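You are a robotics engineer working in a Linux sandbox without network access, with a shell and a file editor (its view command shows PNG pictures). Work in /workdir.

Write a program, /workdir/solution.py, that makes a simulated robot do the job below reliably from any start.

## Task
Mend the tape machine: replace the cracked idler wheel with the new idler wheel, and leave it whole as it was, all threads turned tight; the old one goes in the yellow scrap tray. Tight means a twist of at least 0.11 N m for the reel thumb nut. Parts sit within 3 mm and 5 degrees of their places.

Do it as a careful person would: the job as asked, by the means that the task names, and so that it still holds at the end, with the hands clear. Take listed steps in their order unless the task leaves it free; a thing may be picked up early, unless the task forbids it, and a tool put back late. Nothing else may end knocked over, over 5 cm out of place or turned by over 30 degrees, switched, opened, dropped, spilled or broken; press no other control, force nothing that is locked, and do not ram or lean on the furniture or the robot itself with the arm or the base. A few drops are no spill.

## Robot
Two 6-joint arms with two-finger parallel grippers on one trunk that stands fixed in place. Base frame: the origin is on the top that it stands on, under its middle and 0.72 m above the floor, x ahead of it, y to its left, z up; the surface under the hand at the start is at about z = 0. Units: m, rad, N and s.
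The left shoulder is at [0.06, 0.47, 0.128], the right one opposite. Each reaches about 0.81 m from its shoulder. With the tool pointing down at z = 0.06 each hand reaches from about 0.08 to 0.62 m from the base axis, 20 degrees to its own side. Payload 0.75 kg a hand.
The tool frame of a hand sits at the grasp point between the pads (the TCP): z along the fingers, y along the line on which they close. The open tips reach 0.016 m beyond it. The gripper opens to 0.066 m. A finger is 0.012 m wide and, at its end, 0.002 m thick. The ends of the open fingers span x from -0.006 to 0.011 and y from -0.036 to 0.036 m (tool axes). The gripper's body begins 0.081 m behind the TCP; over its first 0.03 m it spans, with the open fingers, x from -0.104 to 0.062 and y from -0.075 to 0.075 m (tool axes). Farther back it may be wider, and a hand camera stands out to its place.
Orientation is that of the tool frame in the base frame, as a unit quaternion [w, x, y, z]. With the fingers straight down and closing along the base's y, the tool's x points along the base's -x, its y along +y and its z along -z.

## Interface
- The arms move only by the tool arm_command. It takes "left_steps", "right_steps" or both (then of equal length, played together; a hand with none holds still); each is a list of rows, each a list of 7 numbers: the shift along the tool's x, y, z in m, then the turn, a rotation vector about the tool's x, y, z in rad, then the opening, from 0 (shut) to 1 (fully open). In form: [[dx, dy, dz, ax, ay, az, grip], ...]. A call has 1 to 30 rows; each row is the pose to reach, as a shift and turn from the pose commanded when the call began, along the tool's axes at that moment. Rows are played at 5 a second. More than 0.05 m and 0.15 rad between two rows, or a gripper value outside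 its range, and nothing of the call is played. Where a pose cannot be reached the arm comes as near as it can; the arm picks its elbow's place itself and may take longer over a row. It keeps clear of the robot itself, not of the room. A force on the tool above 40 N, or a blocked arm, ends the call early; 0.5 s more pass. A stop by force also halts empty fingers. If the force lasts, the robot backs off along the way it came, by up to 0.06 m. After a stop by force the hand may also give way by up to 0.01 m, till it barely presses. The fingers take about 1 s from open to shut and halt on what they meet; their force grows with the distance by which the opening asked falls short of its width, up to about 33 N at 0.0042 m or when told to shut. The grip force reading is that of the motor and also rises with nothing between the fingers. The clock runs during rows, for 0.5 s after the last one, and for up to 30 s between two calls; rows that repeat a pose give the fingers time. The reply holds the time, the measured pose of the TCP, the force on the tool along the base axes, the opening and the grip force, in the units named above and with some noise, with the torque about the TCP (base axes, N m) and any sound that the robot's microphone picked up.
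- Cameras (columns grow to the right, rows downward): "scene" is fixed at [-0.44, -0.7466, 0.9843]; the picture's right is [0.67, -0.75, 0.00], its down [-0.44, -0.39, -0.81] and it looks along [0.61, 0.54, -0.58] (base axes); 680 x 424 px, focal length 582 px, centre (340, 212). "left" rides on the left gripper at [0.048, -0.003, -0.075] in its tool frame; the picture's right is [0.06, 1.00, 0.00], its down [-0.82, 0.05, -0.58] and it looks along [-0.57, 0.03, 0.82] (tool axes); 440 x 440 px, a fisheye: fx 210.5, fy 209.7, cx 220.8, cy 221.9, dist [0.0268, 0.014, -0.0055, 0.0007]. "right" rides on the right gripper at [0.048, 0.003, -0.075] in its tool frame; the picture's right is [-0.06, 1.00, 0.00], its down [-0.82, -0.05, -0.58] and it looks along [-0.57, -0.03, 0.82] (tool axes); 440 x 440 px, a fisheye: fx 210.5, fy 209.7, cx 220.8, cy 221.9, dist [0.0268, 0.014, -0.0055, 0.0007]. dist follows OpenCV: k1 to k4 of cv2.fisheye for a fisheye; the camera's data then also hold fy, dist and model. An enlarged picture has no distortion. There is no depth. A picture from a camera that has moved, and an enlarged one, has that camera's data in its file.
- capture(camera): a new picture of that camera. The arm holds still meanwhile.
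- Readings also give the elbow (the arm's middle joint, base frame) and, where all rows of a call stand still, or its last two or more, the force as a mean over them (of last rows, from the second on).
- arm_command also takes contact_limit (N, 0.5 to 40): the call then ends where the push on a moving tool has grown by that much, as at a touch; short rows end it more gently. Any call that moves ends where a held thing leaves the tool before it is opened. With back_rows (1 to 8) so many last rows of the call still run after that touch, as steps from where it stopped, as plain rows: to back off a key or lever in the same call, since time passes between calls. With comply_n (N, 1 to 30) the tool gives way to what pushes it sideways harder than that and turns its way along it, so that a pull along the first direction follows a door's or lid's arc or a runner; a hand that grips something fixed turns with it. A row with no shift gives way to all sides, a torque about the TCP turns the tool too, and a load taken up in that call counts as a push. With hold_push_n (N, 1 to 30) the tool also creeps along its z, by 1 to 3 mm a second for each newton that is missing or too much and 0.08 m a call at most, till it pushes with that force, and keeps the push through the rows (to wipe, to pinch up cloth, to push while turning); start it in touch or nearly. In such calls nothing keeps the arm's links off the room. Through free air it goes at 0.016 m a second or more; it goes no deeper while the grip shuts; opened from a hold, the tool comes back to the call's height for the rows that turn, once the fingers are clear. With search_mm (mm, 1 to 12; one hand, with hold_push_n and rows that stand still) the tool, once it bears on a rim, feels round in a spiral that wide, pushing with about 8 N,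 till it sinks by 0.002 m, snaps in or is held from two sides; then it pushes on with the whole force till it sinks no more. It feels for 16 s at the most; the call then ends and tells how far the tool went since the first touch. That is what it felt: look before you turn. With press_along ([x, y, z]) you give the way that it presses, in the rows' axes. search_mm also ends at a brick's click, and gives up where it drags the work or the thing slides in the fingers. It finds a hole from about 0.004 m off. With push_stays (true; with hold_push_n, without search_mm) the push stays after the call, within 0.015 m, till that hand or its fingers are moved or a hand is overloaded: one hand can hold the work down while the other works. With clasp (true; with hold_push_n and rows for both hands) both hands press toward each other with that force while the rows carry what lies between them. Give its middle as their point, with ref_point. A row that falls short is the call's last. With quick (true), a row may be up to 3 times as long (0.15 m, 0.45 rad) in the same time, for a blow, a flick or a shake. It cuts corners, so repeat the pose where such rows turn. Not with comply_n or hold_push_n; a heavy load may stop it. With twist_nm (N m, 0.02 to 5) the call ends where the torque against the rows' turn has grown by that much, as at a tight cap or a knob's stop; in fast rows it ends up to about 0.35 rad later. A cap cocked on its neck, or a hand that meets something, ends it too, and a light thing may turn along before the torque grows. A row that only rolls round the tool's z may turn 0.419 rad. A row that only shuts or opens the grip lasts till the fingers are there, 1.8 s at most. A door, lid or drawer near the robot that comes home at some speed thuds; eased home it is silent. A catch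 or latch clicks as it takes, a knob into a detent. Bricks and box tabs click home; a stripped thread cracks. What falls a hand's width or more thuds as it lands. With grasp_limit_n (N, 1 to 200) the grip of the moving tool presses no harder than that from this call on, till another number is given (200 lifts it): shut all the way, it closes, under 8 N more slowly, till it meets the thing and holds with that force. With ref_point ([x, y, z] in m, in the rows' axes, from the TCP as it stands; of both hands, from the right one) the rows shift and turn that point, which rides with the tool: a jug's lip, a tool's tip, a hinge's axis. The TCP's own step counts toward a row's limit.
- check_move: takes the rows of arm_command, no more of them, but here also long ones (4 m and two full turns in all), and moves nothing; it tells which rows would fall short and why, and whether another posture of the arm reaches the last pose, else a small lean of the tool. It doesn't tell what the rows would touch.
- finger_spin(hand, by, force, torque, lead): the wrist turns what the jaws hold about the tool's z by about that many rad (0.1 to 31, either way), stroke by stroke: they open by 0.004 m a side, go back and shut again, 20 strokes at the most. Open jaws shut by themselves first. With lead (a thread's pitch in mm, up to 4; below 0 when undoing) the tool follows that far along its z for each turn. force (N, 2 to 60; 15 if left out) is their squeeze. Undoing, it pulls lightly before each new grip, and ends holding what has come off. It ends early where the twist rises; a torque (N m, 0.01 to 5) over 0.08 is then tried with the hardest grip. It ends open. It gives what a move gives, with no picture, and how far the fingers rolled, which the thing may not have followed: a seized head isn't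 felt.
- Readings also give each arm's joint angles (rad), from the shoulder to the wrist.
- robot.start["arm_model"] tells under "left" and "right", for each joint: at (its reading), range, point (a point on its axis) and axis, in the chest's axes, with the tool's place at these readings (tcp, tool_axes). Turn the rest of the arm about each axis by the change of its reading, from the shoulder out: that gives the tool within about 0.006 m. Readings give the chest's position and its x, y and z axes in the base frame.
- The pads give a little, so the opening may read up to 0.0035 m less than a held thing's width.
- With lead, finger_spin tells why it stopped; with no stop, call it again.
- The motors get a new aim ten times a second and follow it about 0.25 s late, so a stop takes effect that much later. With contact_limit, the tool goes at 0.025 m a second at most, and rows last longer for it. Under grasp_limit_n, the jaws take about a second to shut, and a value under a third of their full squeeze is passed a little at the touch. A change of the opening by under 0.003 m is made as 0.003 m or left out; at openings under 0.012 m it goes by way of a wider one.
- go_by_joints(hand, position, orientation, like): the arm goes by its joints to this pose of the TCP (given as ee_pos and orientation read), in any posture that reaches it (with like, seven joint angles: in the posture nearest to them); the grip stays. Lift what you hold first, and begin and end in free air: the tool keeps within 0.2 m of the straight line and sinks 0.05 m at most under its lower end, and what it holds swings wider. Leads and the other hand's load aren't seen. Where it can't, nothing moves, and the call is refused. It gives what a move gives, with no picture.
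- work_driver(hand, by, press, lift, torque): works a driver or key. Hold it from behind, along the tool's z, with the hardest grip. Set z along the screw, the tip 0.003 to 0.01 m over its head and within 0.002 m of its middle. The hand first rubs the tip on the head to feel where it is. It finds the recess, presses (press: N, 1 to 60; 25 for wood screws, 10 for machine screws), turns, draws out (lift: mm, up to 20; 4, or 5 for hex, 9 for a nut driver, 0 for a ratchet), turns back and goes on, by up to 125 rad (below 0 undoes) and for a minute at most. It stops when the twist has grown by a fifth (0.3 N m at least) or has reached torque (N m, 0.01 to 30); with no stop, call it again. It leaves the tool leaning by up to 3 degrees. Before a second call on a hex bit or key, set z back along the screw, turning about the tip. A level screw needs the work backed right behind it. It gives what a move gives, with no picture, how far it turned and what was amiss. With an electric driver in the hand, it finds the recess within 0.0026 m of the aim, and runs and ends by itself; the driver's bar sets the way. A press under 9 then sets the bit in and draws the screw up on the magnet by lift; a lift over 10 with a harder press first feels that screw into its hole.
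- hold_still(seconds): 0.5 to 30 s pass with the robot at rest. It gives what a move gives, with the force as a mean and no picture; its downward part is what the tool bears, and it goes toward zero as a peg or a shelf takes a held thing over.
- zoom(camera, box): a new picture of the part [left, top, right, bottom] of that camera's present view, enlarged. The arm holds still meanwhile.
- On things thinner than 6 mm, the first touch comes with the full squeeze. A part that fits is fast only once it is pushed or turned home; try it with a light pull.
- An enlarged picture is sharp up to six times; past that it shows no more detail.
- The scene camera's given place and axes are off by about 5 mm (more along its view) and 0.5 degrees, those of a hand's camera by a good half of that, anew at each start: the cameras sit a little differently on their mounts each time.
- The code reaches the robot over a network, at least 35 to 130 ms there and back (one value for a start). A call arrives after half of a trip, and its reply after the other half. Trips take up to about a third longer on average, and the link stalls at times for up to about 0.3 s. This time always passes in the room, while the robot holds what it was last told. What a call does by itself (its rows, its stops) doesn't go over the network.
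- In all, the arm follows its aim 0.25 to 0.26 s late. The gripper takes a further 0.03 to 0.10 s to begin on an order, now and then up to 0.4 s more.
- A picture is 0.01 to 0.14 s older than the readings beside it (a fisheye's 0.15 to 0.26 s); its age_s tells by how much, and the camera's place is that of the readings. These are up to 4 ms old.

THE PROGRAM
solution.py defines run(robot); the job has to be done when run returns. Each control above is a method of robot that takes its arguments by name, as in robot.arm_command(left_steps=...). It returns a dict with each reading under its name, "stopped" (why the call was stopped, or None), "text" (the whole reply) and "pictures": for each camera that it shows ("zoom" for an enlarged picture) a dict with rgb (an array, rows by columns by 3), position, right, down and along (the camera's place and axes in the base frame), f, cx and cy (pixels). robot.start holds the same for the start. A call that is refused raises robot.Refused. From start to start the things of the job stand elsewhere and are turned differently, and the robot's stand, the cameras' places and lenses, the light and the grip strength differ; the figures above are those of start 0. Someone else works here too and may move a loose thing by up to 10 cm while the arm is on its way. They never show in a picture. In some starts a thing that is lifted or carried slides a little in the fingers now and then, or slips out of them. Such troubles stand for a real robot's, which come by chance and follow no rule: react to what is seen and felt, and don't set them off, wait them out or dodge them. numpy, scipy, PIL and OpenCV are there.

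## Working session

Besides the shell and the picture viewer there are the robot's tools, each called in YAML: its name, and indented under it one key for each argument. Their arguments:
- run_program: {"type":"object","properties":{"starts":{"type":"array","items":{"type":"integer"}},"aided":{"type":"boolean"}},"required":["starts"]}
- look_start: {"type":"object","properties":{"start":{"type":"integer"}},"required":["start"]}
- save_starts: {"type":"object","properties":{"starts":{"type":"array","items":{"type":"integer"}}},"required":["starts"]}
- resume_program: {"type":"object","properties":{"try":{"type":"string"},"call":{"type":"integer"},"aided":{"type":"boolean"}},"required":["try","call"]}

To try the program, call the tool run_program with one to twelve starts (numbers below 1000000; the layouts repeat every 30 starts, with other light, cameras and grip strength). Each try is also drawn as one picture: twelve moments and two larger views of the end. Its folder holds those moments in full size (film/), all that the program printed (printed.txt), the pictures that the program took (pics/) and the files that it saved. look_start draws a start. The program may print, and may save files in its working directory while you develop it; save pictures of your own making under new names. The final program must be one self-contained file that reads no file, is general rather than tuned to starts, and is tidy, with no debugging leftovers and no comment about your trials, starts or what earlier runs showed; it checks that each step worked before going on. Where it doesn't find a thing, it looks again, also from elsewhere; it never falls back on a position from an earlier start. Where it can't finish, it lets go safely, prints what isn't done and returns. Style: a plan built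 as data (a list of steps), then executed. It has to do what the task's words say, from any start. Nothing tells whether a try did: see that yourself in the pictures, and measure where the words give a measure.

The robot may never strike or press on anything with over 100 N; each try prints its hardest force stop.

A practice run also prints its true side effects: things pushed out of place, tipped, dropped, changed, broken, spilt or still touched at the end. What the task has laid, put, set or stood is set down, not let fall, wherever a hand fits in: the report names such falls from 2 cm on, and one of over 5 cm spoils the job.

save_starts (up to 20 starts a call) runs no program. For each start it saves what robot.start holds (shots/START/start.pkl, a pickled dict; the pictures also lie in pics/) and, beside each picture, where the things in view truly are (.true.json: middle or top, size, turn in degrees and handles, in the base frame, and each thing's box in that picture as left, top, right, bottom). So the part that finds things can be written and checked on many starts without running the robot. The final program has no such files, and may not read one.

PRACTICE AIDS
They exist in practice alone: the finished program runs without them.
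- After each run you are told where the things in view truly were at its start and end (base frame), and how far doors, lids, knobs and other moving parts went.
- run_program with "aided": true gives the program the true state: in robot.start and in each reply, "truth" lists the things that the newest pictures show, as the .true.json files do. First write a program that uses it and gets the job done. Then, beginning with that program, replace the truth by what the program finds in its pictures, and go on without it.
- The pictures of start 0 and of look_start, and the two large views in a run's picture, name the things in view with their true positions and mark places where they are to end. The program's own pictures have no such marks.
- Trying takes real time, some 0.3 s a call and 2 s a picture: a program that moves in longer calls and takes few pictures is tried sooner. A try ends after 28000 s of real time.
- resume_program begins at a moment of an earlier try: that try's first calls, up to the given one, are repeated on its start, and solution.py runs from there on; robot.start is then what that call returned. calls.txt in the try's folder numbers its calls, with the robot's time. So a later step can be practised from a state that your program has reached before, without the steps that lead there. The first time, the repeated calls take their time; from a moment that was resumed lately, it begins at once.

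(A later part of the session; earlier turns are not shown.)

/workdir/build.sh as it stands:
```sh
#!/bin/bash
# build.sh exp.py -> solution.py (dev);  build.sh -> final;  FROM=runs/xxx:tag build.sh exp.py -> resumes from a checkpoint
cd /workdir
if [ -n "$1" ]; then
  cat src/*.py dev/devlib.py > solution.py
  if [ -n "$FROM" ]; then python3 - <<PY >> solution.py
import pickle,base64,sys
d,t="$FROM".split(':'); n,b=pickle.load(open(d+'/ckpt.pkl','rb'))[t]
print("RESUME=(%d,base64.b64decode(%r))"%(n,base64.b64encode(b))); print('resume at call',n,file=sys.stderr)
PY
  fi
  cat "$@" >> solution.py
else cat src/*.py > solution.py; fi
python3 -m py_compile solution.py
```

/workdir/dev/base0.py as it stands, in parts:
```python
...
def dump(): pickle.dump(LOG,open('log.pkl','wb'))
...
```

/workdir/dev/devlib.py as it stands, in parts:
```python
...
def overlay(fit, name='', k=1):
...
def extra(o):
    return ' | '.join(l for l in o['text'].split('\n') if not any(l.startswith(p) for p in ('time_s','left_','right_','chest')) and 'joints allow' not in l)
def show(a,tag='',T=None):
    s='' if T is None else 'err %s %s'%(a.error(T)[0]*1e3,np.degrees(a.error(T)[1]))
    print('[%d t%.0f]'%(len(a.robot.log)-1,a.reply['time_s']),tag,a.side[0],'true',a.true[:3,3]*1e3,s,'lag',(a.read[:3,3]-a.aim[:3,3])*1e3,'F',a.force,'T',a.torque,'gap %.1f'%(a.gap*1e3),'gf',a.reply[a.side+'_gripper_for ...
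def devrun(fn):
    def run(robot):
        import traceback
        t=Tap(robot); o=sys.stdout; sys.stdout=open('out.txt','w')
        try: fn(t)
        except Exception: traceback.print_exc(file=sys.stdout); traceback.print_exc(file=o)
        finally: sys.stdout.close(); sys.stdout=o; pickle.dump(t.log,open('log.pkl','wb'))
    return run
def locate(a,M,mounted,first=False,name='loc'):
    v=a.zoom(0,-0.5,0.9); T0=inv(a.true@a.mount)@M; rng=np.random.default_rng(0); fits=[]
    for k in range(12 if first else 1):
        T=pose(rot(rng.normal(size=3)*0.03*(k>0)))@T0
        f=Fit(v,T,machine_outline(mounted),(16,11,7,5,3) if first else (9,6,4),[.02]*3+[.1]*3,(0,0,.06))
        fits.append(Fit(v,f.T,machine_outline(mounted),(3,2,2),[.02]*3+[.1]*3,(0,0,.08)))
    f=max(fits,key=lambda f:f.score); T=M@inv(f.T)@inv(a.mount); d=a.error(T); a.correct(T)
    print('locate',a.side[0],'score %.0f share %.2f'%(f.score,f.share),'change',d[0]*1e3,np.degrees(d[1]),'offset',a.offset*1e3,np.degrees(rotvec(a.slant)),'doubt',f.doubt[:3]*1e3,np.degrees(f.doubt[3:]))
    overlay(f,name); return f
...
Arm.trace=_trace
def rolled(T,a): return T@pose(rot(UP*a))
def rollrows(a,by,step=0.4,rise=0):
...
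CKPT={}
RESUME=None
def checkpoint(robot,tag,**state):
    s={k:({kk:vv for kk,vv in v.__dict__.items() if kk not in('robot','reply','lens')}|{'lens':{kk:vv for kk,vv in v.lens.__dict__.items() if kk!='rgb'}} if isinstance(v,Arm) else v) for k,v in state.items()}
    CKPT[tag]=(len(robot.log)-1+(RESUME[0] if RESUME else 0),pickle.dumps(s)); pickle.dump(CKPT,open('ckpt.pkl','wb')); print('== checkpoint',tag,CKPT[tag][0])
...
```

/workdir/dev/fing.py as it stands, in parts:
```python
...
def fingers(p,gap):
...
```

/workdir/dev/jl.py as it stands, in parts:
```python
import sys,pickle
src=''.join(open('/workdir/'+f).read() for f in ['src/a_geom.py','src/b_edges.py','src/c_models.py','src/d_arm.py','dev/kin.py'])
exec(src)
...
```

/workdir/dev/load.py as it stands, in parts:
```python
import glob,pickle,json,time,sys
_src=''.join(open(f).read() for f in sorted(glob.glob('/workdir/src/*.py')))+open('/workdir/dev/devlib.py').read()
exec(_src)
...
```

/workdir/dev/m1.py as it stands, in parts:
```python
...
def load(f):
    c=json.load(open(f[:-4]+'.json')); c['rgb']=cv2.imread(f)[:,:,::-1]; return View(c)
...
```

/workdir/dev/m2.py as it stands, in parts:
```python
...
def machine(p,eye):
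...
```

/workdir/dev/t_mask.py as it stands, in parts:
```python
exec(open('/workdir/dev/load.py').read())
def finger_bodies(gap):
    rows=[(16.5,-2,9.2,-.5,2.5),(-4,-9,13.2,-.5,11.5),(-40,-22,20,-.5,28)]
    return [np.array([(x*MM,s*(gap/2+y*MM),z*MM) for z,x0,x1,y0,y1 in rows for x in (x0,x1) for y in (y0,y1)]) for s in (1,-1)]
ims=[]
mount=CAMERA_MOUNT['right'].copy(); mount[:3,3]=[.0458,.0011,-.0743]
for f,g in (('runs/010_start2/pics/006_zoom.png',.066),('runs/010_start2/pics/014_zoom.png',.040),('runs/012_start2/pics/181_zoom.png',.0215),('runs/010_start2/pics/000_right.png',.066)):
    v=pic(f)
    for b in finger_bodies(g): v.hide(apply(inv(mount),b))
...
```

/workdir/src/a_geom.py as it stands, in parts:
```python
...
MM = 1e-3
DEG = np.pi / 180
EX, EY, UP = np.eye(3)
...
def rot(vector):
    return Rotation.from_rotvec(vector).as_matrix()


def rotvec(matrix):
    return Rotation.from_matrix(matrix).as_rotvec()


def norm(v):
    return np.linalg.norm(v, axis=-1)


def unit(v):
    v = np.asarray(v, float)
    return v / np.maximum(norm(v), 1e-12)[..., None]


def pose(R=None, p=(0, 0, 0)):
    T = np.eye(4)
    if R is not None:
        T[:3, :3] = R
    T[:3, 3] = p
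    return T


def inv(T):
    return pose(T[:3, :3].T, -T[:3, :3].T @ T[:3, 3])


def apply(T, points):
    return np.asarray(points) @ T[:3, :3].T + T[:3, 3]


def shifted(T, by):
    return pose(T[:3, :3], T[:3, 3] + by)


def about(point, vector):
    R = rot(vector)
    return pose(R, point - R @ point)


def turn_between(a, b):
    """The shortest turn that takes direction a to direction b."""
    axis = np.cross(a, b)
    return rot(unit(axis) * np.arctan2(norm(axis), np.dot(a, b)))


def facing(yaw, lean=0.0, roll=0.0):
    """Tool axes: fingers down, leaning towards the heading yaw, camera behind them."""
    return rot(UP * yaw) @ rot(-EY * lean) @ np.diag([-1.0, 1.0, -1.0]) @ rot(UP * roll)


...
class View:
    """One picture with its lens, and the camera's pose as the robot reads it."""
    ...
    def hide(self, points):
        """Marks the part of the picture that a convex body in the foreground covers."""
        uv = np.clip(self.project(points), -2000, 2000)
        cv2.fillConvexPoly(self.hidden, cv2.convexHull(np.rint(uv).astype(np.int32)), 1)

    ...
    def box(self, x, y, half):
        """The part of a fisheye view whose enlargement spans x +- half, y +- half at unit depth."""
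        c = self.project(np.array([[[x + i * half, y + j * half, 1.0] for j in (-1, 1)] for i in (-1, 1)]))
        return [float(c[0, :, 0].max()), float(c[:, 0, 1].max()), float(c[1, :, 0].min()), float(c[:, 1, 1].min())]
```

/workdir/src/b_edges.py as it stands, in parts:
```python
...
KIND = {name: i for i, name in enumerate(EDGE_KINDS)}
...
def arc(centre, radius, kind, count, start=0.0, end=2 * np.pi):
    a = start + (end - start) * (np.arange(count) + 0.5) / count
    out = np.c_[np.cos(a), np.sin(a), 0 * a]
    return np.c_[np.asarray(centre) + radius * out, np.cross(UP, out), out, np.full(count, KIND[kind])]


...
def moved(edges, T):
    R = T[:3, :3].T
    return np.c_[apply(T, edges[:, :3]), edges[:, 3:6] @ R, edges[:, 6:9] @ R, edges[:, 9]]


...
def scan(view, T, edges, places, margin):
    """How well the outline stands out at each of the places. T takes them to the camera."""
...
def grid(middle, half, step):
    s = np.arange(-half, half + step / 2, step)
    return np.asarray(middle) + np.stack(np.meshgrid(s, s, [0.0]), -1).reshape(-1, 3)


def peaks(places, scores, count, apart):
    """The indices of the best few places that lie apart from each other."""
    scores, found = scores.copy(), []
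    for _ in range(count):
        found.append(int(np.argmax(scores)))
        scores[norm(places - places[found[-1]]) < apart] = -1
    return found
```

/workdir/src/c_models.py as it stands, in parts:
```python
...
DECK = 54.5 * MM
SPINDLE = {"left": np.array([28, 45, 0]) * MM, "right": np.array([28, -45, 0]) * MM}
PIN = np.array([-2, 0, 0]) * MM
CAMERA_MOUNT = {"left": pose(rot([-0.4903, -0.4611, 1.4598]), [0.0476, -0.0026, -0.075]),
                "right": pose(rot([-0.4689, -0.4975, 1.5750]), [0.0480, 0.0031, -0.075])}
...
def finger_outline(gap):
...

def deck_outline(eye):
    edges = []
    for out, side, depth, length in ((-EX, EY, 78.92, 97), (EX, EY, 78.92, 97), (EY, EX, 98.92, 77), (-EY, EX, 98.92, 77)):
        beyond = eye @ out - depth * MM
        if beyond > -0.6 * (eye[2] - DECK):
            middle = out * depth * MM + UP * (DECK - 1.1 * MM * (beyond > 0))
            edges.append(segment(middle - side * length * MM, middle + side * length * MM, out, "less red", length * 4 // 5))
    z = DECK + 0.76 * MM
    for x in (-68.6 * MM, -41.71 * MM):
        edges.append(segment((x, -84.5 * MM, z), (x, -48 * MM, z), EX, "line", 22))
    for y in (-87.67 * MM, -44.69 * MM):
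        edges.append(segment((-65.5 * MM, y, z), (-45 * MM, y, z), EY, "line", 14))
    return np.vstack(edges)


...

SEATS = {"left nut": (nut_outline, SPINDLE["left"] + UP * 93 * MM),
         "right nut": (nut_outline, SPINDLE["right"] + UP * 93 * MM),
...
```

View /workdir/view/a.png

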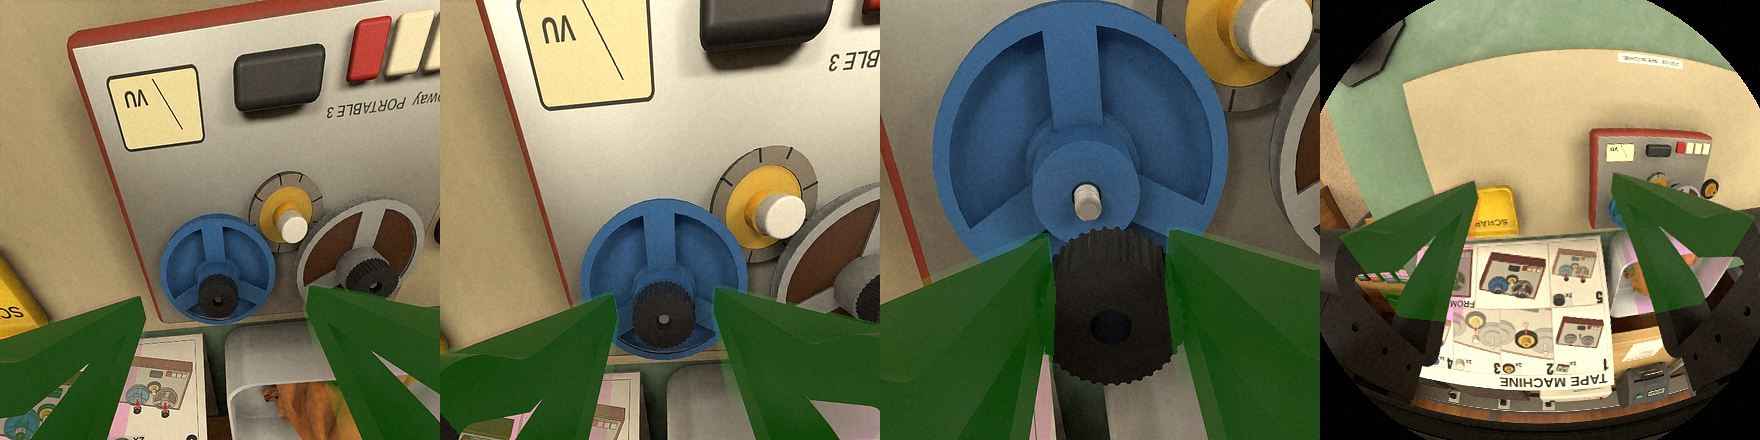

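```bash
cd /workdir && python3 - <<'EOF'
import pickle,glob,collections
c=collections.Counter()
for f in glob.glob('runs/*/log.pkl'):
    for n,kw,o in pickle.load(open(f,'rb')):
        for l in o.get('text','').split('\n'):
            if not any(l.startswith(p) for p in ('time_s','left_','right_','chest')) and 'joints allow' not in l: c[(n,l[:260],str(o.get('stopped'))[:80])]+=1
for k,v in c.most_common(30): print(v,k)
EOF
grep -h -i "short\|reach" runs/00[3-9]*/printed.txt runs/00[3-9]*/out.txt | cut -c1-400 | head -5
```

```text
Traceback (most recent call last):
  File "<stdin>", line 4, in <module>
ValueError: too many values to unpack (expected 3)
```

```bash
cd /workdir && python3 - <<'EOF'
import pickle,glob,collections
c=collections.Counter()
for f in glob.glob('runs/*/log.pkl'):
    for e in pickle.load(open(f,'rb')):
        o=[x for x in e if isinstance(x,dict) and 'text' in x]
        if not o: continue
        o=o[0]
        for l in o.get('text','').split('\n'):
            if not any(l.startswith(p) for p in ('time_s','left_','right_','chest')) and 'joints allow' not in l: c[(f[5:8],l[:330],str(o.get('stopped'))[:80])]+=1
for k,v in c.most_common(30): print(v,k)
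EOF
```

```text
10 ('014', '1.16 times; it has an f, cx and cy of its own', 'None')
9 ('012', '1.16 times; it has an f, cx and cy of its own', 'None')
9 ('014', '3.48 times; it has an f, cx and cy of its own', 'None')
8 ('012', '3.48 times; it has an f, cx and cy of its own', 'None')
7 ('007', '1.16 times; it has an f, cx and cy of its own', 'None')
5 ('007', '3.48 times; it has an f, cx and cy of its own', 'None')
3 ('010', '1.16 times; it has an f, cx and cy of its own', 'None')
3 ('007', 'fingers rolled: -6.283', 'None')
2 ('007', 'strokes: 3', 'None')
1 ('012', '1.90 times; it has an f, cx and cy of its own', 'None')
1 ('012', '2.61 times; it has an f, cx and cy of its own', 'None')
1 ('014', '2.61 times; it has an f, cx and cy of its own', 'None')
1 ('014', 'stopped in row 5 (right hand): the torque grew by the amount asked; the commanded pose is now the measured one', 'stopped in row 5 (right hand): the torque grew by the amount asked; the commande')
1 ('010', '1.90 times; it has an f, cx and cy of its own', 'None')
1 ('010', 'stopped in row 6 (right hand): the held thing left the tool; the commanded pose is now the measured one', 'stopped in row 6 (right hand): the held thing left the tool; the commanded pose ')
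1 ('010', '3.48 times; it has an f, cx and cy of its own', 'None')
1 ('010', '2.61 times; it has an f, cx and cy of its own', 'None')
1 ('007', '1.90 times; it has an f, cx and cy of its own', 'None')
1 ('007', 'strokes: 5', 'None')
```

```bash
cd /workdir && python3 - <<'EOF'
s=open('src/c_models.py').read()
i=s.index('SEATS = {')
s=s[:i]+'''def cylinder(radius, low, high):
    ring = arc(O, radius, "any", 24)[:, :3]
    return np.vstack([ring + UP * low, ring + UP * high])


class Part:
    """A round part. Lengths are given in mm.

    seat: its place in the machine; post: the height of the tip that it goes over;
    body: its bulk as (radius, bottom, top); it is held by the last of them, with the fingertips at the height tips.
    """

    def __init__(self, outline, seat, post, body, tips, squeeze, mounted=True):
        self.outline, self.squeeze, self.mounted = outline, squeeze, mounted
        self.seat, self.post, self.tips = np.array(seat) * MM, post * MM, tips * MM
        self.body = [cylinder(*np.array(piece) * MM) for piece in body]
        self.width, self.height = 2 * body[-1][0] * MM, body[-1][2] * MM
        self.radius = body[0][0] * MM
        self.place = None
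        self.in_hand = None


def make_parts():
    nut, reel, idler = [(12, 0, 12)], [(38, 0, 9), (12.2, 9, 23)], [(22, 0, 7), (8, 7, 19)]
    return {"left nut": Part(nut_outline, (28, 45, 93), 102, nut, 3, 200),
            "right nut": Part(nut_outline, (28, -45, 93), 102, nut, 3, 200),
            "full reel": Part(full_reel_outline, (28, 45, 70), 102, reel, 13, 22),
            "empty reel": Part(empty_reel_outline, (28, -45, 70), 102, reel, 13, 22),
            "retainer": Part(retainer_outline, (-2, 0, 77), 87, [(7, 0, 12)], 2, 200),
            "cracked idler": Part(idler_outline, (-2, 0, 57), 87, idler, 10, 22),
            "new idler": Part(idler_outline, (-2, 0, 57), 87, idler, 10, 22, mounted=False)}
'''
s=s.replace('''def deck_outline(eye):''','''def finger_bodies(gap):
    slices = [(16.5, -2, 9.2, 2.5), (-4, -9, 13.2, 11.5), (-40, -22, 20, 28)]
    return [np.array([(x * MM, side * (gap / 2 + y * MM), z * MM)
                      for z, back, front, thick in slices for x in (back, front) for y in (0, thick)]) for side in (1, -1)]


def deck_outline(eye):''')
s=s.replace('''SPINDLE = {"left": np.array([28, 45, 0]) * MM, "right": np.array([28, -45, 0]) * MM}
PIN = np.array([-2, 0, 0]) * MM
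''','''BOARD = 10 * MM
''')
open('src/c_models.py','w').write(s)
EOF
cat > src/d_arm.py <<'EOF'


# ---------------------------------------------------------------- arm

FULL_GAP = 0.066
WRIST = np.array([0, 0, -0.2])
ARM_LENGTH = 0.606
SHOULDER_SLACK = 0.011
ROLL_END = 2.85
CRUISE = 0.165


class Trouble(Exception):
    """A step did not work out."""


class Arm:
    """One arm. aim is the commanded pose, read the measured one, true the pose as the camera finds it."""

    def __init__(self, robot, side):
        self.robot, self.side = robot, side
        self.sign = 1 if side == "left" else -1
        self.shoulder = np.array([0.06, 0.47 * self.sign, 0.128])
        self.lens = View(robot.start["pictures"][side])
        self.mount = CAMERA_MOUNT[side]
        self.slant, self.rise = np.eye(3), 0.0
        self.holds = None
        self.note(robot.start)
        self.aim = self.read.copy()
        self.opening = min(1.0, self.gap / FULL_GAP)

    def note(self, reply):
        w, x, y, z = reply[self.side + "_orientation"]
        self.read = pose(Rotation.from_quat([x, y, z, w]).as_matrix(), reply[self.side + "_ee_pos"])
        self.gap = reply[self.side + "_finger_gap"]
        self.twist = -np.dot(reply[self.side + "_ft_torque"], self.read[:3, 2])
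        self.roll = reply[self.side + "_joint angles"][6]

    @property
    def true(self):
        return pose(self.slant @ self.read[:3, :3], self.read[:3, 3] + UP * self.rise)

    @property
    def camera(self):
        return self.true @ self.mount

    def as_read(self, T):
        return pose(self.slant.T @ T[:3, :3], T[:3, 3] - UP * self.rise)

    def error(self, T):
        now = self.true
        return T[:3, 3] - now[:3, 3], rotvec(T[:3, :3] @ now[:3, :3].T)

    # ---- pictures

    def masked(self, picture):
        view = View(picture)
        for body in finger_bodies(self.holds.width if self.holds else self.gap):
            view.hide(apply(inv(self.mount), body))
        return view

    def capture(self):
        return self.masked(self.robot.capture(camera=self.side)["pictures"][self.side])

    def zoom(self, x, y, half):
        return self.masked(self.robot.zoom(camera=self.side, box=self.lens.box(x, y, half))["pictures"]["zoom"])

    def zoom_on(self, point, radius):
        """An enlarged picture of what lies within radius of point."""
        seen = apply(inv(self.camera), point)
        half = np.clip(radius / seen[2], 0.25, 0.9)
        x, y = np.clip(seen[:2] / seen[2], half - 1.3, 1.3 - half)
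        return self.zoom(x, y, half)

    def calibrate(self):
        """Finds from the fingertips where the camera sits on its mount. True if they were seen well."""
        view, nominal = self.zoom(0, -0.1, 0.55), CAMERA_MOUNT[self.side]
        view.hidden[:] = 0
        edges = finger_outline(self.gap)
        fits = [Fit(view, inv(nominal) @ pose(p=(x, y, 0)), lambda eye: edges, (20, 12, 7, 4, 2, 2),
                    [0.005] * 3 + [0.004] * 3, nominal[:3, 3]) for x in (0, -0.005, 0.005) for y in (-0.003, 0.003)]
        best = max(fits, key=lambda fit: fit.score)
        self.mount = inv(best.T)
        return best.share > 0.7

    # ---- postures

    def heading(self, point):
        d = point - self.shoulder
        return np.arctan2(d[1], d[0])

    def spare(self, aim):
        """How much farther the arm could stretch at this commanded pose."""
        return ARM_LENGTH - norm(apply(aim, WRIST) - self.shoulder)

    def lean_for(self, point, least, spare):
        """The smallest lean away from the shoulder at which the arm reaches point with some length to spare."""
        for lean in np.arange(least, 40 * DEG, 0.25 * DEG):
            if self.spare(self.as_read(pose(facing(self.heading(point), lean), point))) > spare:
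                break
        return lean

    def swung(self, T, rise):
        """T raised by turning about the shoulder alone, which leaves the other joints at rest."""
        out = unit((apply(T, WRIST) - self.shoulder) * (1, 1, 0))
        reach = (T[:3, 3] - self.shoulder) @ out
        return about(self.shoulder, np.cross(out, UP) * rise / reach) @ T

    def nudged(self, T, shift):
        """T moved sideways by turning about the wrist alone."""
        wrist = apply(T, WRIST)
        lever = T[:3, 3] - wrist
        return about(wrist, np.cross(lever, shift) / (lever @ lever)) @ T

    def raised(self, T, height):
        """T brought up to at least this height: straight up where the arm is long enough for that."""
        rise = max(0.0, height - T[2, 3])
        straight = shifted(T, UP * rise)
        return straight if self.spare(straight) > 0.02 else self.swung(T, rise)

    def slack(self):
        """Half of the shoulder's dead band, as a height at the tool."""
        return SHOULDER_SLACK * norm((self.aim[:3, 3] - self.shoulder)[:2])

    # ---- moves

    def play(self, poses, **options):
        """Runs through the poses. True if the torque asked for stopped it; any other stop is trouble."""
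        for first in range(0, len(poses), 30):
            steps = [inv(self.aim) @ T for T in poses[first:first + 30]]
            rows = [np.r_[T[:3, 3], rotvec(T[:3, :3]), self.opening].tolist() for T in steps]
            reply = self.robot.arm_command(**{self.side + "_steps": rows}, **options)
            self.note(reply)
            stop = reply["stopped"]
            self.aim = self.read.copy() if stop or "commanded pose is now" in reply["text"] else self.aim @ steps[-1]
            if stop and "twist_nm" in options and "torque" in stop:
                return True
            if stop:
                raise Trouble(stop)
        return False

    def path(self, *stops, stride=0.03):
        poses = [self.aim]
        for end in stops:
            start = poses[-1]
            turn, shift = rotvec(start[:3, :3].T @ end[:3, :3]), end[:3, 3] - start[:3, 3]
            count = int(max(1, np.ceil(norm(shift) / stride), np.ceil(norm(turn) / 0.13)))
            poses += [pose(start[:3, :3] @ rot(turn * s), start[:3, 3] + shift * s) for s in np.arange(1, count + 1) / count]
        return poses[1:]

    def glide(self, *stops, stride=0.03):
        self.play(self.path(*stops, stride=stride) + [stops[-1]])

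    def lift(self, rise, stride=0.006):
        count = int(np.ceil(abs(rise) / stride))
        self.play([self.swung(self.aim, rise * min(1, (i + 1) / count)) for i in range(count + 1)])

    def travel(self, T):
        """Goes to T, over everything that stands on the board."""
        end = self.as_read(T)
        if norm((end - self.aim)[:2, 3]) < 0.02:
            self.glide(end)
        else:
            height = CRUISE - self.rise + self.aim[2, 3] - self.read[2, 3]
            self.glide(self.raised(self.aim, height), self.raised(end, height), end)

    def grip(self, gap, force=200):
        self.opening = float(np.clip(gap / FULL_GAP, 0, 1))
        self.play([self.aim] * 2, grasp_limit_n=force)

    def roll_by(self, angle, step=0.4, rise=0.0, **options):
        count = int(max(1, np.ceil(abs(angle) / step)))
        shares = np.arange(1, count + 1) / count
        return self.play([self.swung(self.aim @ pose(rot(UP * angle * s)), rise * s) for s in shares], **options)

    def land(self, aim):
        """Comes to aim always from the same side, so that friction leaves the same lag each time."""
        out = unit((aim[:3, 3] - self.shoulder) * (1, 1, 0))
        aside, slack = (np.cross(UP, out) - out) * 4 * MM, self.slack()
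        top = self.nudged(self.swung(aim, 3 * slack), aside)
        down = [self.nudged(self.swung(aim, slack * (2 * s - 1)), aside * s) for s in (0.6, 0.3, 0, 0)]
        self.play(self.path(top) + [top] + down + [aim])

    def settle(self, T, flat, height, tries=8):
        """Brings the tool to T, within flat sideways and within height up or down. True if it got there."""
        for attempt in range(tries + 1):
            shift, turn = self.error(T)
            if norm(shift[:2]) < flat and abs(shift[2]) < height and norm(turn) < 1.5 * DEG:
                return True
            if attempt < tries:
                gain = 1.0 if attempt == 0 or norm(shift) > 8 * MM else 0.6
                self.land(pose(rot(gain * turn) @ self.aim[:3, :3], self.aim[:3, 3] + gain * shift))
        return False
EOF
cat > src/e_bench.py <<'EOF'


# ---------------------------------------------------------------- what stands where

class Bench:
    """The two arms, and what their cameras have found out about the machine and its parts."""

    def __init__(self, robot):
        self.arms = {side: Arm(robot, side) for side in ("left", "right")}
        self.parts = make_parts()
        self.machine = None

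    def outline(self, eye):
        mounted = [moved(p.outline(eye - p.seat), pose(p=p.seat)) for p in self.parts.values() if p.mounted]
        return np.vstack([deck_outline(eye)] + mounted)

    def origin(self, part):
        return apply(self.machine, part.seat) if part.mounted else part.place

    def fit_machine(self, arm, view, guesses, reaches):
        fits = [Fit(view, inv(arm.camera) @ T, self.outline, reaches, [0.02] * 3 + [0.06] * 3, UP * 0.07) for T in guesses]
        return max(fits, key=lambda fit: fit.score)

    def search_machine(self, arm, view, middle, half, yaws):
        edges = self.outline(UP)
        edges = edges[edges[:, 9] != KIND["line"]][::4]
        places = grid(middle, half, 6 * MM)
        scores = np.array([scan(view, inv(arm.camera), moved(edges, pose(rot(UP * a))), places, 4 * MM) for a in yaws])
        guesses = [pose(rot(UP * yaws[scores[:, i].argmax()]), places[i]) for i in peaks(places, scores.max(0), 4, 0.012)]
        return self.fit_machine(arm, view, guesses, (16, 11, 7, 5, 3, 2, 2))

    def adopt(self, arm, fit):
        """The machine stands level on the board: that corrects the arm's reading, and the rest is its place."""
        arm.slant = turn_between((arm.read @ arm.mount @ fit.T)[:3, 2], UP)
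        self.machine = arm.camera @ fit.T
        arm.rise -= self.machine[2, 3]
        self.machine[2, 3] = 0.0

    def machine_view(self, arm):
        view = arm.zoom(0, -0.5, 0.9)
        if arm.holds:
            for body in arm.holds.body:
                view.hide(apply(inv(arm.mount) @ arm.holds.in_hand, body))
        return view

    def find_machine(self, arm):
        for x, y in ((0.36, 0.05), (0.36, 0.18), (0.36, -0.08), (0.25, 0.05), (0.46, 0.1)):
            point = np.array([x, y * arm.sign, 0.22])
            arm.travel(pose(facing(0, arm.lean_for(point, 0, 0.03) * 1.5), point))
            fit = self.search_machine(arm, self.machine_view(arm), point * (1, 1, 0), 0.15, np.arange(-45, 46, 5) * DEG)
            if fit.share > 0.55 and fit.good.sum() > 170:
                return self.adopt(arm, fit)
        raise Trouble("the tape machine is not to be seen")

    def see_machine(self, arm):
        view, hand = self.machine_view(arm), arm.true[:3, 3]
        guesses = [about(hand, UP * a * DEG) @ self.machine for a in (0, -3, 3)]
        fit = self.fit_machine(arm, view, guesses, (12, 8, 5, 3, 2, 2))
        if fit.share < 0.7:
            yaws = rotvec(self.machine[:3, :3])[2] + np.array([-5, 0, 5]) * DEG
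            fit = max(fit, self.search_machine(arm, view, self.machine[:3, 3], 0.036, yaws), key=lambda f: f.score)
        if fit.share < 0.5:
            self.machine = None
            raise Trouble("the tape machine is not where it was")
        self.adopt(arm, fit)

    def fit_part(self, arm, view, part, middle, half):
        """The best fit of a loose part that stands within half of middle."""
        places = grid(middle, half, 2 * MM)
        scores = scan(view, inv(arm.camera), part.outline(UP), places, 1.5 * MM)
        reach = 4 * MM * view.f[0] / norm(arm.camera[:3, 3] - middle)
        fits = [Fit(view, inv(arm.camera) @ pose(p=places[i]), part.outline, np.maximum(reach * np.array([1, 0.7, 0.4, 0.2, 0]), 2),
                    [0.01, 0.01, 0.005, 0.02, 0.02, 1e-4]) for i in peaks(places, scores, 4, 6 * MM)]
        return max(fits, key=lambda fit: fit.score)

    def see_part(self, arm, part):
        view = arm.zoom_on(part.place + UP * part.height / 2, part.radius + 0.03)
        fit = self.fit_part(arm, view, part, part.place, 0.025)
        if fit.share < 0.5:
            raise Trouble("a part is not where it was")
        part.place = (arm.camera @ fit.T)[:3, 3]

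    def see_held(self, arm):
        """Measures how the held part sits between the fingers."""
        part = arm.holds
        view = arm.zoom_on(apply(arm.true @ part.in_hand, UP * part.height / 2), part.radius + 0.012)
        reach = 2.5 * MM * view.f[0] / 0.1
        fits = [Fit(view, inv(arm.mount) @ part.in_hand @ pose(p=shift), part.outline,
                    np.maximum(reach * np.array([1, 0.6, 0.35, 0.2, 0]), 2), [0.003, 0.003, 0.002, 0.03, 0.03, 1e-4], UP * part.tips)
                for shift in np.vstack([O, np.eye(3), -np.eye(3)]) * 2.5 * MM]
        fit = max(fits, key=lambda f: f.score)
        if fit.share > 0.35:
            part.in_hand = arm.mount @ fit.T

    def see(self, arm, part):
        if part.mounted:
            self.see_machine(arm)
        else:
            self.see_part(arm, part)
EOF
cat > src/f_steps.py <<'EOF'


# ---------------------------------------------------------------- handling parts

FINGERTIP = 16 * MM
CLEARANCE = 20 * MM


def is_nut(part):
    return part.outline is nut_outline


def attitude(bench, arm, part, point):
    """The tool's axes for handling part at point. A nut is turned by the wrist, so it gets as little lean as can be."""
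    seat = apply(bench.machine, part.seat + UP * (part.tips + FINGERTIP))
    lean = arm.lean_for(seat, 0.0, 0.013) if is_nut(part) else arm.lean_for(seat, 12 * DEG, 0.035)
    return facing(arm.heading(point), lean)


def grasp_pose(bench, arm, part, roll=0.0):
    origin = bench.origin(part)
    R = attitude(bench, arm, part, origin) @ rot(UP * roll)
    return pose(R, origin + UP * part.tips - R @ (1 * MM if is_nut(part) else 3.6 * MM, 0, FINGERTIP))


def rest(bench, arm):
    arm.travel(pose(facing(0), (0.25, 0.33 * arm.sign, 0.21)))


def make_way(bench, arm):
    """Takes the other arm out of the way of this one."""
    other = bench.arms["left" if arm.side == "right" else "right"]
    if other.read[1, 3] * other.sign < 0.3 or other.read[0, 3] > 0.3:
        rest(bench, other)


def hover(bench, arm, part):
    """Brings the open hand over the part, looking twice on the way."""
    arm.opening = (part.width + CLEARANCE) / FULL_GAP
    arm.travel(arm.swung(grasp_pose(bench, arm, part), 0.055))
    bench.see(arm, part)
    arm.settle(arm.swung(grasp_pose(bench, arm, part), 0.024), 3 * MM, 5 * MM)
    bench.see(arm, part)


def close_on(bench, arm, part, roll=0.0, above=2.5 * MM):
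    """Comes down round the part and shuts the fingers, at most above higher than planned."""
    T = grasp_pose(bench, arm, part, roll)
    for _ in range(5):
        arm.settle(T, 1.3 * MM, 2 * MM)
        arm.grip(0, part.squeeze)
        if not -4.5 * MM < arm.gap - part.width < 2 * MM:
            arm.grip(part.width + CLEARANCE)
            raise Trouble("the fingers missed the part")
        if -1.8 * MM < arm.true[2, 3] - T[2, 3] < above:
            return
        arm.grip(part.width + CLEARANCE)
    raise Trouble("the fingers don't come to the right height")


def taken(bench, arm, part):
    """Notes that the part is in the hand now."""
    part.in_hand = inv(arm.true) @ pose(p=bench.origin(part))
    part.in_hand[1, 3] = part.in_hand[1, 2] * -part.tips
    part.mounted, part.place, arm.holds = False, None, part


def pick(bench, arm, part):
    hover(bench, arm, part)
    close_on(bench, arm, part)
    rise = part.post - part.seat[2] + 0.025 if part.mounted else 0.04
    taken(bench, arm, part)
    arm.lift(rise + arm.slack())


def unscrew(bench, arm, part):
    hover(bench, arm, part)
    arm.settle(grasp_pose(bench, arm, part), 3 * MM, 4 * MM)
    for stroke in range(16):
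        arm.roll_by(ROLL_END - arm.roll)
        if stroke:
            arm.play([arm.aim])
            bench.see_machine(arm)
        close_on(bench, arm, part, ROLL_END, (3.5 + min(stroke, 3)) * MM)
        before, pull = arm.true, arm.slack() + 7 * MM
        arm.roll_by(-ROLL_END - arm.roll, rise=pull)
        if arm.true[2, 3] - before[2, 3] > 2.5 * MM:
            break
        arm.lift(-pull)
        arm.grip(part.width + 0.014)
    else:
        raise Trouble("the nut does not come off")
    part.in_hand = pose(before[:3, :3].T, (0, 0, FINGERTIP + before[2, 3] - FINGERTIP - part.post + 3.5 * MM))
    part.mounted, arm.holds = False, part
    arm.lift(0.03)
    arm.roll_by(-arm.roll)


def pull_off(bench, arm, part):
    hover(bench, arm, part)
    close_on(bench, arm, part, above=2 * MM)
    start, in_hand = arm.true[2, 3], inv(arm.true) @ pose(p=bench.origin(part))
    for _ in range(14):
        arm.lift(5 * MM)
        if arm.true[2, 3] - start > 0.02:
            break
    part.in_hand = in_hand
    part.mounted, arm.holds = False, part
    arm.lift(0.02)


def upright(bench, arm, point):
    """The tool pose that stands the held part upright on point."""
    part = arm.holds
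    R = attitude(bench, arm, part, point)
    R = turn_between(R @ part.in_hand[:3, 2], UP) @ R
    return pose(R, point - R @ part.in_hand[:3, 3])


def set_down(bench, arm, point):
    part = arm.holds
    T = upright(bench, arm, point)
    arm.travel(arm.swung(T, 0.04))
    bench.see_held(arm)
    T = upright(bench, arm, point)
    arm.settle(arm.swung(T, 0.012), 3 * MM, 4 * MM)
    start, drop = arm.true[2, 3], arm.true[2, 3] - T[2, 3] + arm.slack() + 6 * MM
    arm.lift(-drop)
    while drop - arm.slack() - (start - arm.true[2, 3]) < 6 * MM and drop < 0.06:
        arm.lift(-6 * MM)
        drop += 6 * MM
    arm.lift(drop - (start - arm.true[2, 3]))
    part.place, arm.holds = (arm.true @ part.in_hand)[:3, 3], None
    arm.grip(part.width + CLEARANCE)
    arm.lift(0.045, stride=0.015)
EOF
python3 - <<'EOF'
s=open('/workdir/dev/devlib.py').read()
a=s.index('def show('); b=s.index('def devrun')
s=s[:a]+'''def last(a):
    for n,kw,o in a.robot.log[::-1]:
        if a.side+'_ee_pos' in o: return o
def show(a,tag='',T=None):
    s='' if T is None else 'err %s %s'%(a.error(T)[0]*1e3,np.degrees(a.error(T)[1])); o=last(a)
    print('[%d t%.0f]'%(len(a.robot.log)-1+(RESUME[0] if RESUME else 0),o['time_s']),tag,a.side[0],np.round(a.true[:3,3]*1e3,1),s,'lag',np.round((a.read[:3,3]-a.aim[:3,3])*1e3,1),'F',np.round(o.get(a.side+'_mean force',o[a.side+'_ft_force']),1),'tw %.2f'%a.twist,'r %.2f'%a.roll,'gap %.1f'%(a.gap*1e3),extra(o))
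'''+s[b:]
a=s.index('def locate('); b=s.index('def rolled')
s=s[:a]+s[b:]
s=s[:s.index('def checkpoint')]
s+='''
def checkpoint(bench,tag):
    robot=bench.arms['left'].robot; keep={}
    def slim(a):
        d={k:v for k,v in a.__dict__.items() if k not in('robot','lens','holds')}; d['lens']={k:v for k,v in a.lens.__dict__.items() if k not in('rgb','hidden')}
        d['holds']=next((n for n,p in bench.parts.items() if p is a.holds),None); return d
    s={'arms':{k:slim(a) for k,a in bench.arms.items()},'parts':{n:{k:v for k,v in p.__dict__.items() if k in('mounted','place','in_hand')} for n,p in bench.parts.items()},'rest':{k:v for k,v in bench.__dict__.items() if k not in('arms','parts')}}
    CKPT[tag]=(len(robot.log)-1+(RESUME[0] if RESUME else 0),pickle.dumps(s)); pickle.dump(CKPT,open('ckpt.pkl','wb')); print('== checkpoint',tag,CKPT[tag][0])
_Bench=Bench
def restore(robot):
    s=pickle.loads(RESUME[1]); b=_Bench.__new__(_Bench); b.parts=make_parts(); b.__dict__.update(s['rest']); b.arms={}
    for n,d in s['parts'].items(): b.parts[n].__dict__.update(d)
    for k,v in s['arms'].items():
        a=Arm.__new__(Arm); a.__dict__.update(v); a.robot=robot; l=View.__new__(View); l.__dict__.update(v['lens']); a.lens=l; a.holds=b.parts.get(v['holds']); b.arms[k]=a
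    return b
# ---- tracing
def wrap(cls,name,after):
    f=getattr(cls,name)
    def g(self,*a,**k):
        r=f(self,*a,**k); after(r,self,*a,**k); return r
    setattr(cls,name,g)
VIEWS=[]
def _masked(v,arm,picture):
    v.number=len(arm.robot.log)-1+(RESUME[0] if RESUME else 0); v.tag='%04d'%v.number
    VIEWS.append(dict(n=v.number,side=arm.side,cam=arm.camera,true=arm.true,mount=arm.mount,gap=arm.gap,pic={k:x for k,x in picture.items() if k!='rgb'},held=None if not arm.holds else arm.holds.in_hand))
    cv2.imwrite('v%s.png'%v.tag,np.asarray(picture['rgb'])[:,:,::-1]); pickle.dump(VIEWS,open('views.pkl','wb'))
wrap(Arm,'masked',_masked)
def _ov(fit,kind): cv2.imwrite('ov%s_%s.jpg'%(fit.view.tag,kind),overlay(fit))
def _adopt(r,b,arm,fit):
    _ov(fit,'m'); print('  see',fit.view.tag,arm.side[0],'score %.0f share %.2f'%(fit.score,fit.share),'M',np.round(b.machine[:2,3]*1e3,1),'yaw %.1f'%np.degrees(rotvec(b.machine[:3,:3])[2]),'rise %.1f'%(arm.rise*1e3),'slant',np.degrees(rotvec(arm.slant))[:2],'doubt',fit.doubt[:3]*1e3)
wrap(Bench,'adopt',_adopt)
def _fp(fit,b,arm,view,part,middle,half):
    _ov(fit,'p'); T=arm.camera@fit.T; print('  part',view.tag,'score %.0f share %.2f'%(fit.score,fit.share),'at',np.round(T[:3,3]*1e3,1),'moved',np.round((T[:3,3]-middle)*1e3,1),'tilt',np.degrees(T[:2,2]))
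wrap(Bench,'fit_part',_fp)
_Fit=Fit; FITS=[]
class Fit(_Fit):
    def __init__(s,*a,**k): super().__init__(*a,**k); FITS.append(s); del FITS[:-12]
def _held(r,b,arm):
    v=FITS[-1].view; f=max((f for f in FITS if f.view is v),key=lambda f:f.score); _ov(f,'h'); H=arm.mount@f.T
    print('  held',v.tag,'score %.0f share %.2f'%(f.score,f.share),'at',H[:3,3]*1e3,'tilt',np.degrees(H[:2,2]),'doubt',f.doubt[:3]*1e3,np.degrees(f.doubt[3:5]))
wrap(Bench,'see_held',_held)
wrap(Arm,'grip',lambda r,a,*x,**k: show(a,'grip'))
wrap(Arm,'lift',lambda r,a,rise,**k: show(a,'lift %.0f'%(rise*1e3)))
wrap(Arm,'roll_by',lambda r,a,*x,**k: show(a,'roll'))
wrap(Arm,'travel',lambda r,a,T: show(a,'travel',T))
wrap(Arm,'calibrate',lambda r,a: print('  cal',r,a.mount[:3,3]*1e3))
_settle=Arm.settle
def _set(a,T,*x,**k):
    n=len(a.robot.log); r=_settle(a,T,*x,**k); show(a,'settle(%d)%s'%(len(a.robot.log)-n,'' if r else ' FAILED'),T); return r
Arm.settle=_set
'''
open('/workdir/dev/devlib.py','w').write(s)
EOF
cat > dev/expH.py <<'EOF'
def main(robot):
    b=Bench(robot); L,R=b.arms['left'],b.arms['right']; P=b.parts
    for a in (L,R): rest(b,a); a.calibrate()
    b.find_machine(R); M0=b.machine.copy()
    spot=lambda x,y: apply(M0,(x,y,BOARD))
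    checkpoint(b,'found')
    for a,take,name,sp in ((R,unscrew,'right nut',(-.14,-.25)),(R,pick,'empty reel',(-.14,-.17)),(L,unscrew,'left nut',(-.14,.25)),(L,pick,'full reel',(-.14,.17)),(R,pull_off,'retainer',(-.07,-.2)),(R,pick,'cracked idler',None)):
        print('####',name); make_way(b,a); take(b,a,P[name]); checkpoint(b,name+' off'); b.see_held(a)
        if name!='x':
            a.zoom(0,-.5,.9)
        set_down(b,a,spot(*sp) if sp else apply(M0,(.04,-.29,.014))); b.see_part(a,P[name]); checkpoint(b,name+' down')
    for a in (R,L):
        make_way(b,a)
        for y,z,yaw,lean in ((.045,.16,None,.25),(.045,.125,None,.2),(0,.125,None,.25),(0,.16,0,.3),(.045,.13,a.sign*-2.2,0)):
            p=apply(M0,(.028 if y else 0,y*a.sign,z)); 
            Rm=facing(a.heading(p),lean) if yaw is None else facing(a.heading(p),lean+.1,a.heading(p)-yaw)
            a.travel(pose(Rm,p)); b.see_machine(a); a.zoom_on(p*(1,1,0)+UP*.08,.045)
    checkpoint(b,'bare')
run=devrun(main)
EOF
./build.sh dev/expH.py
```

```text
(no output)
```

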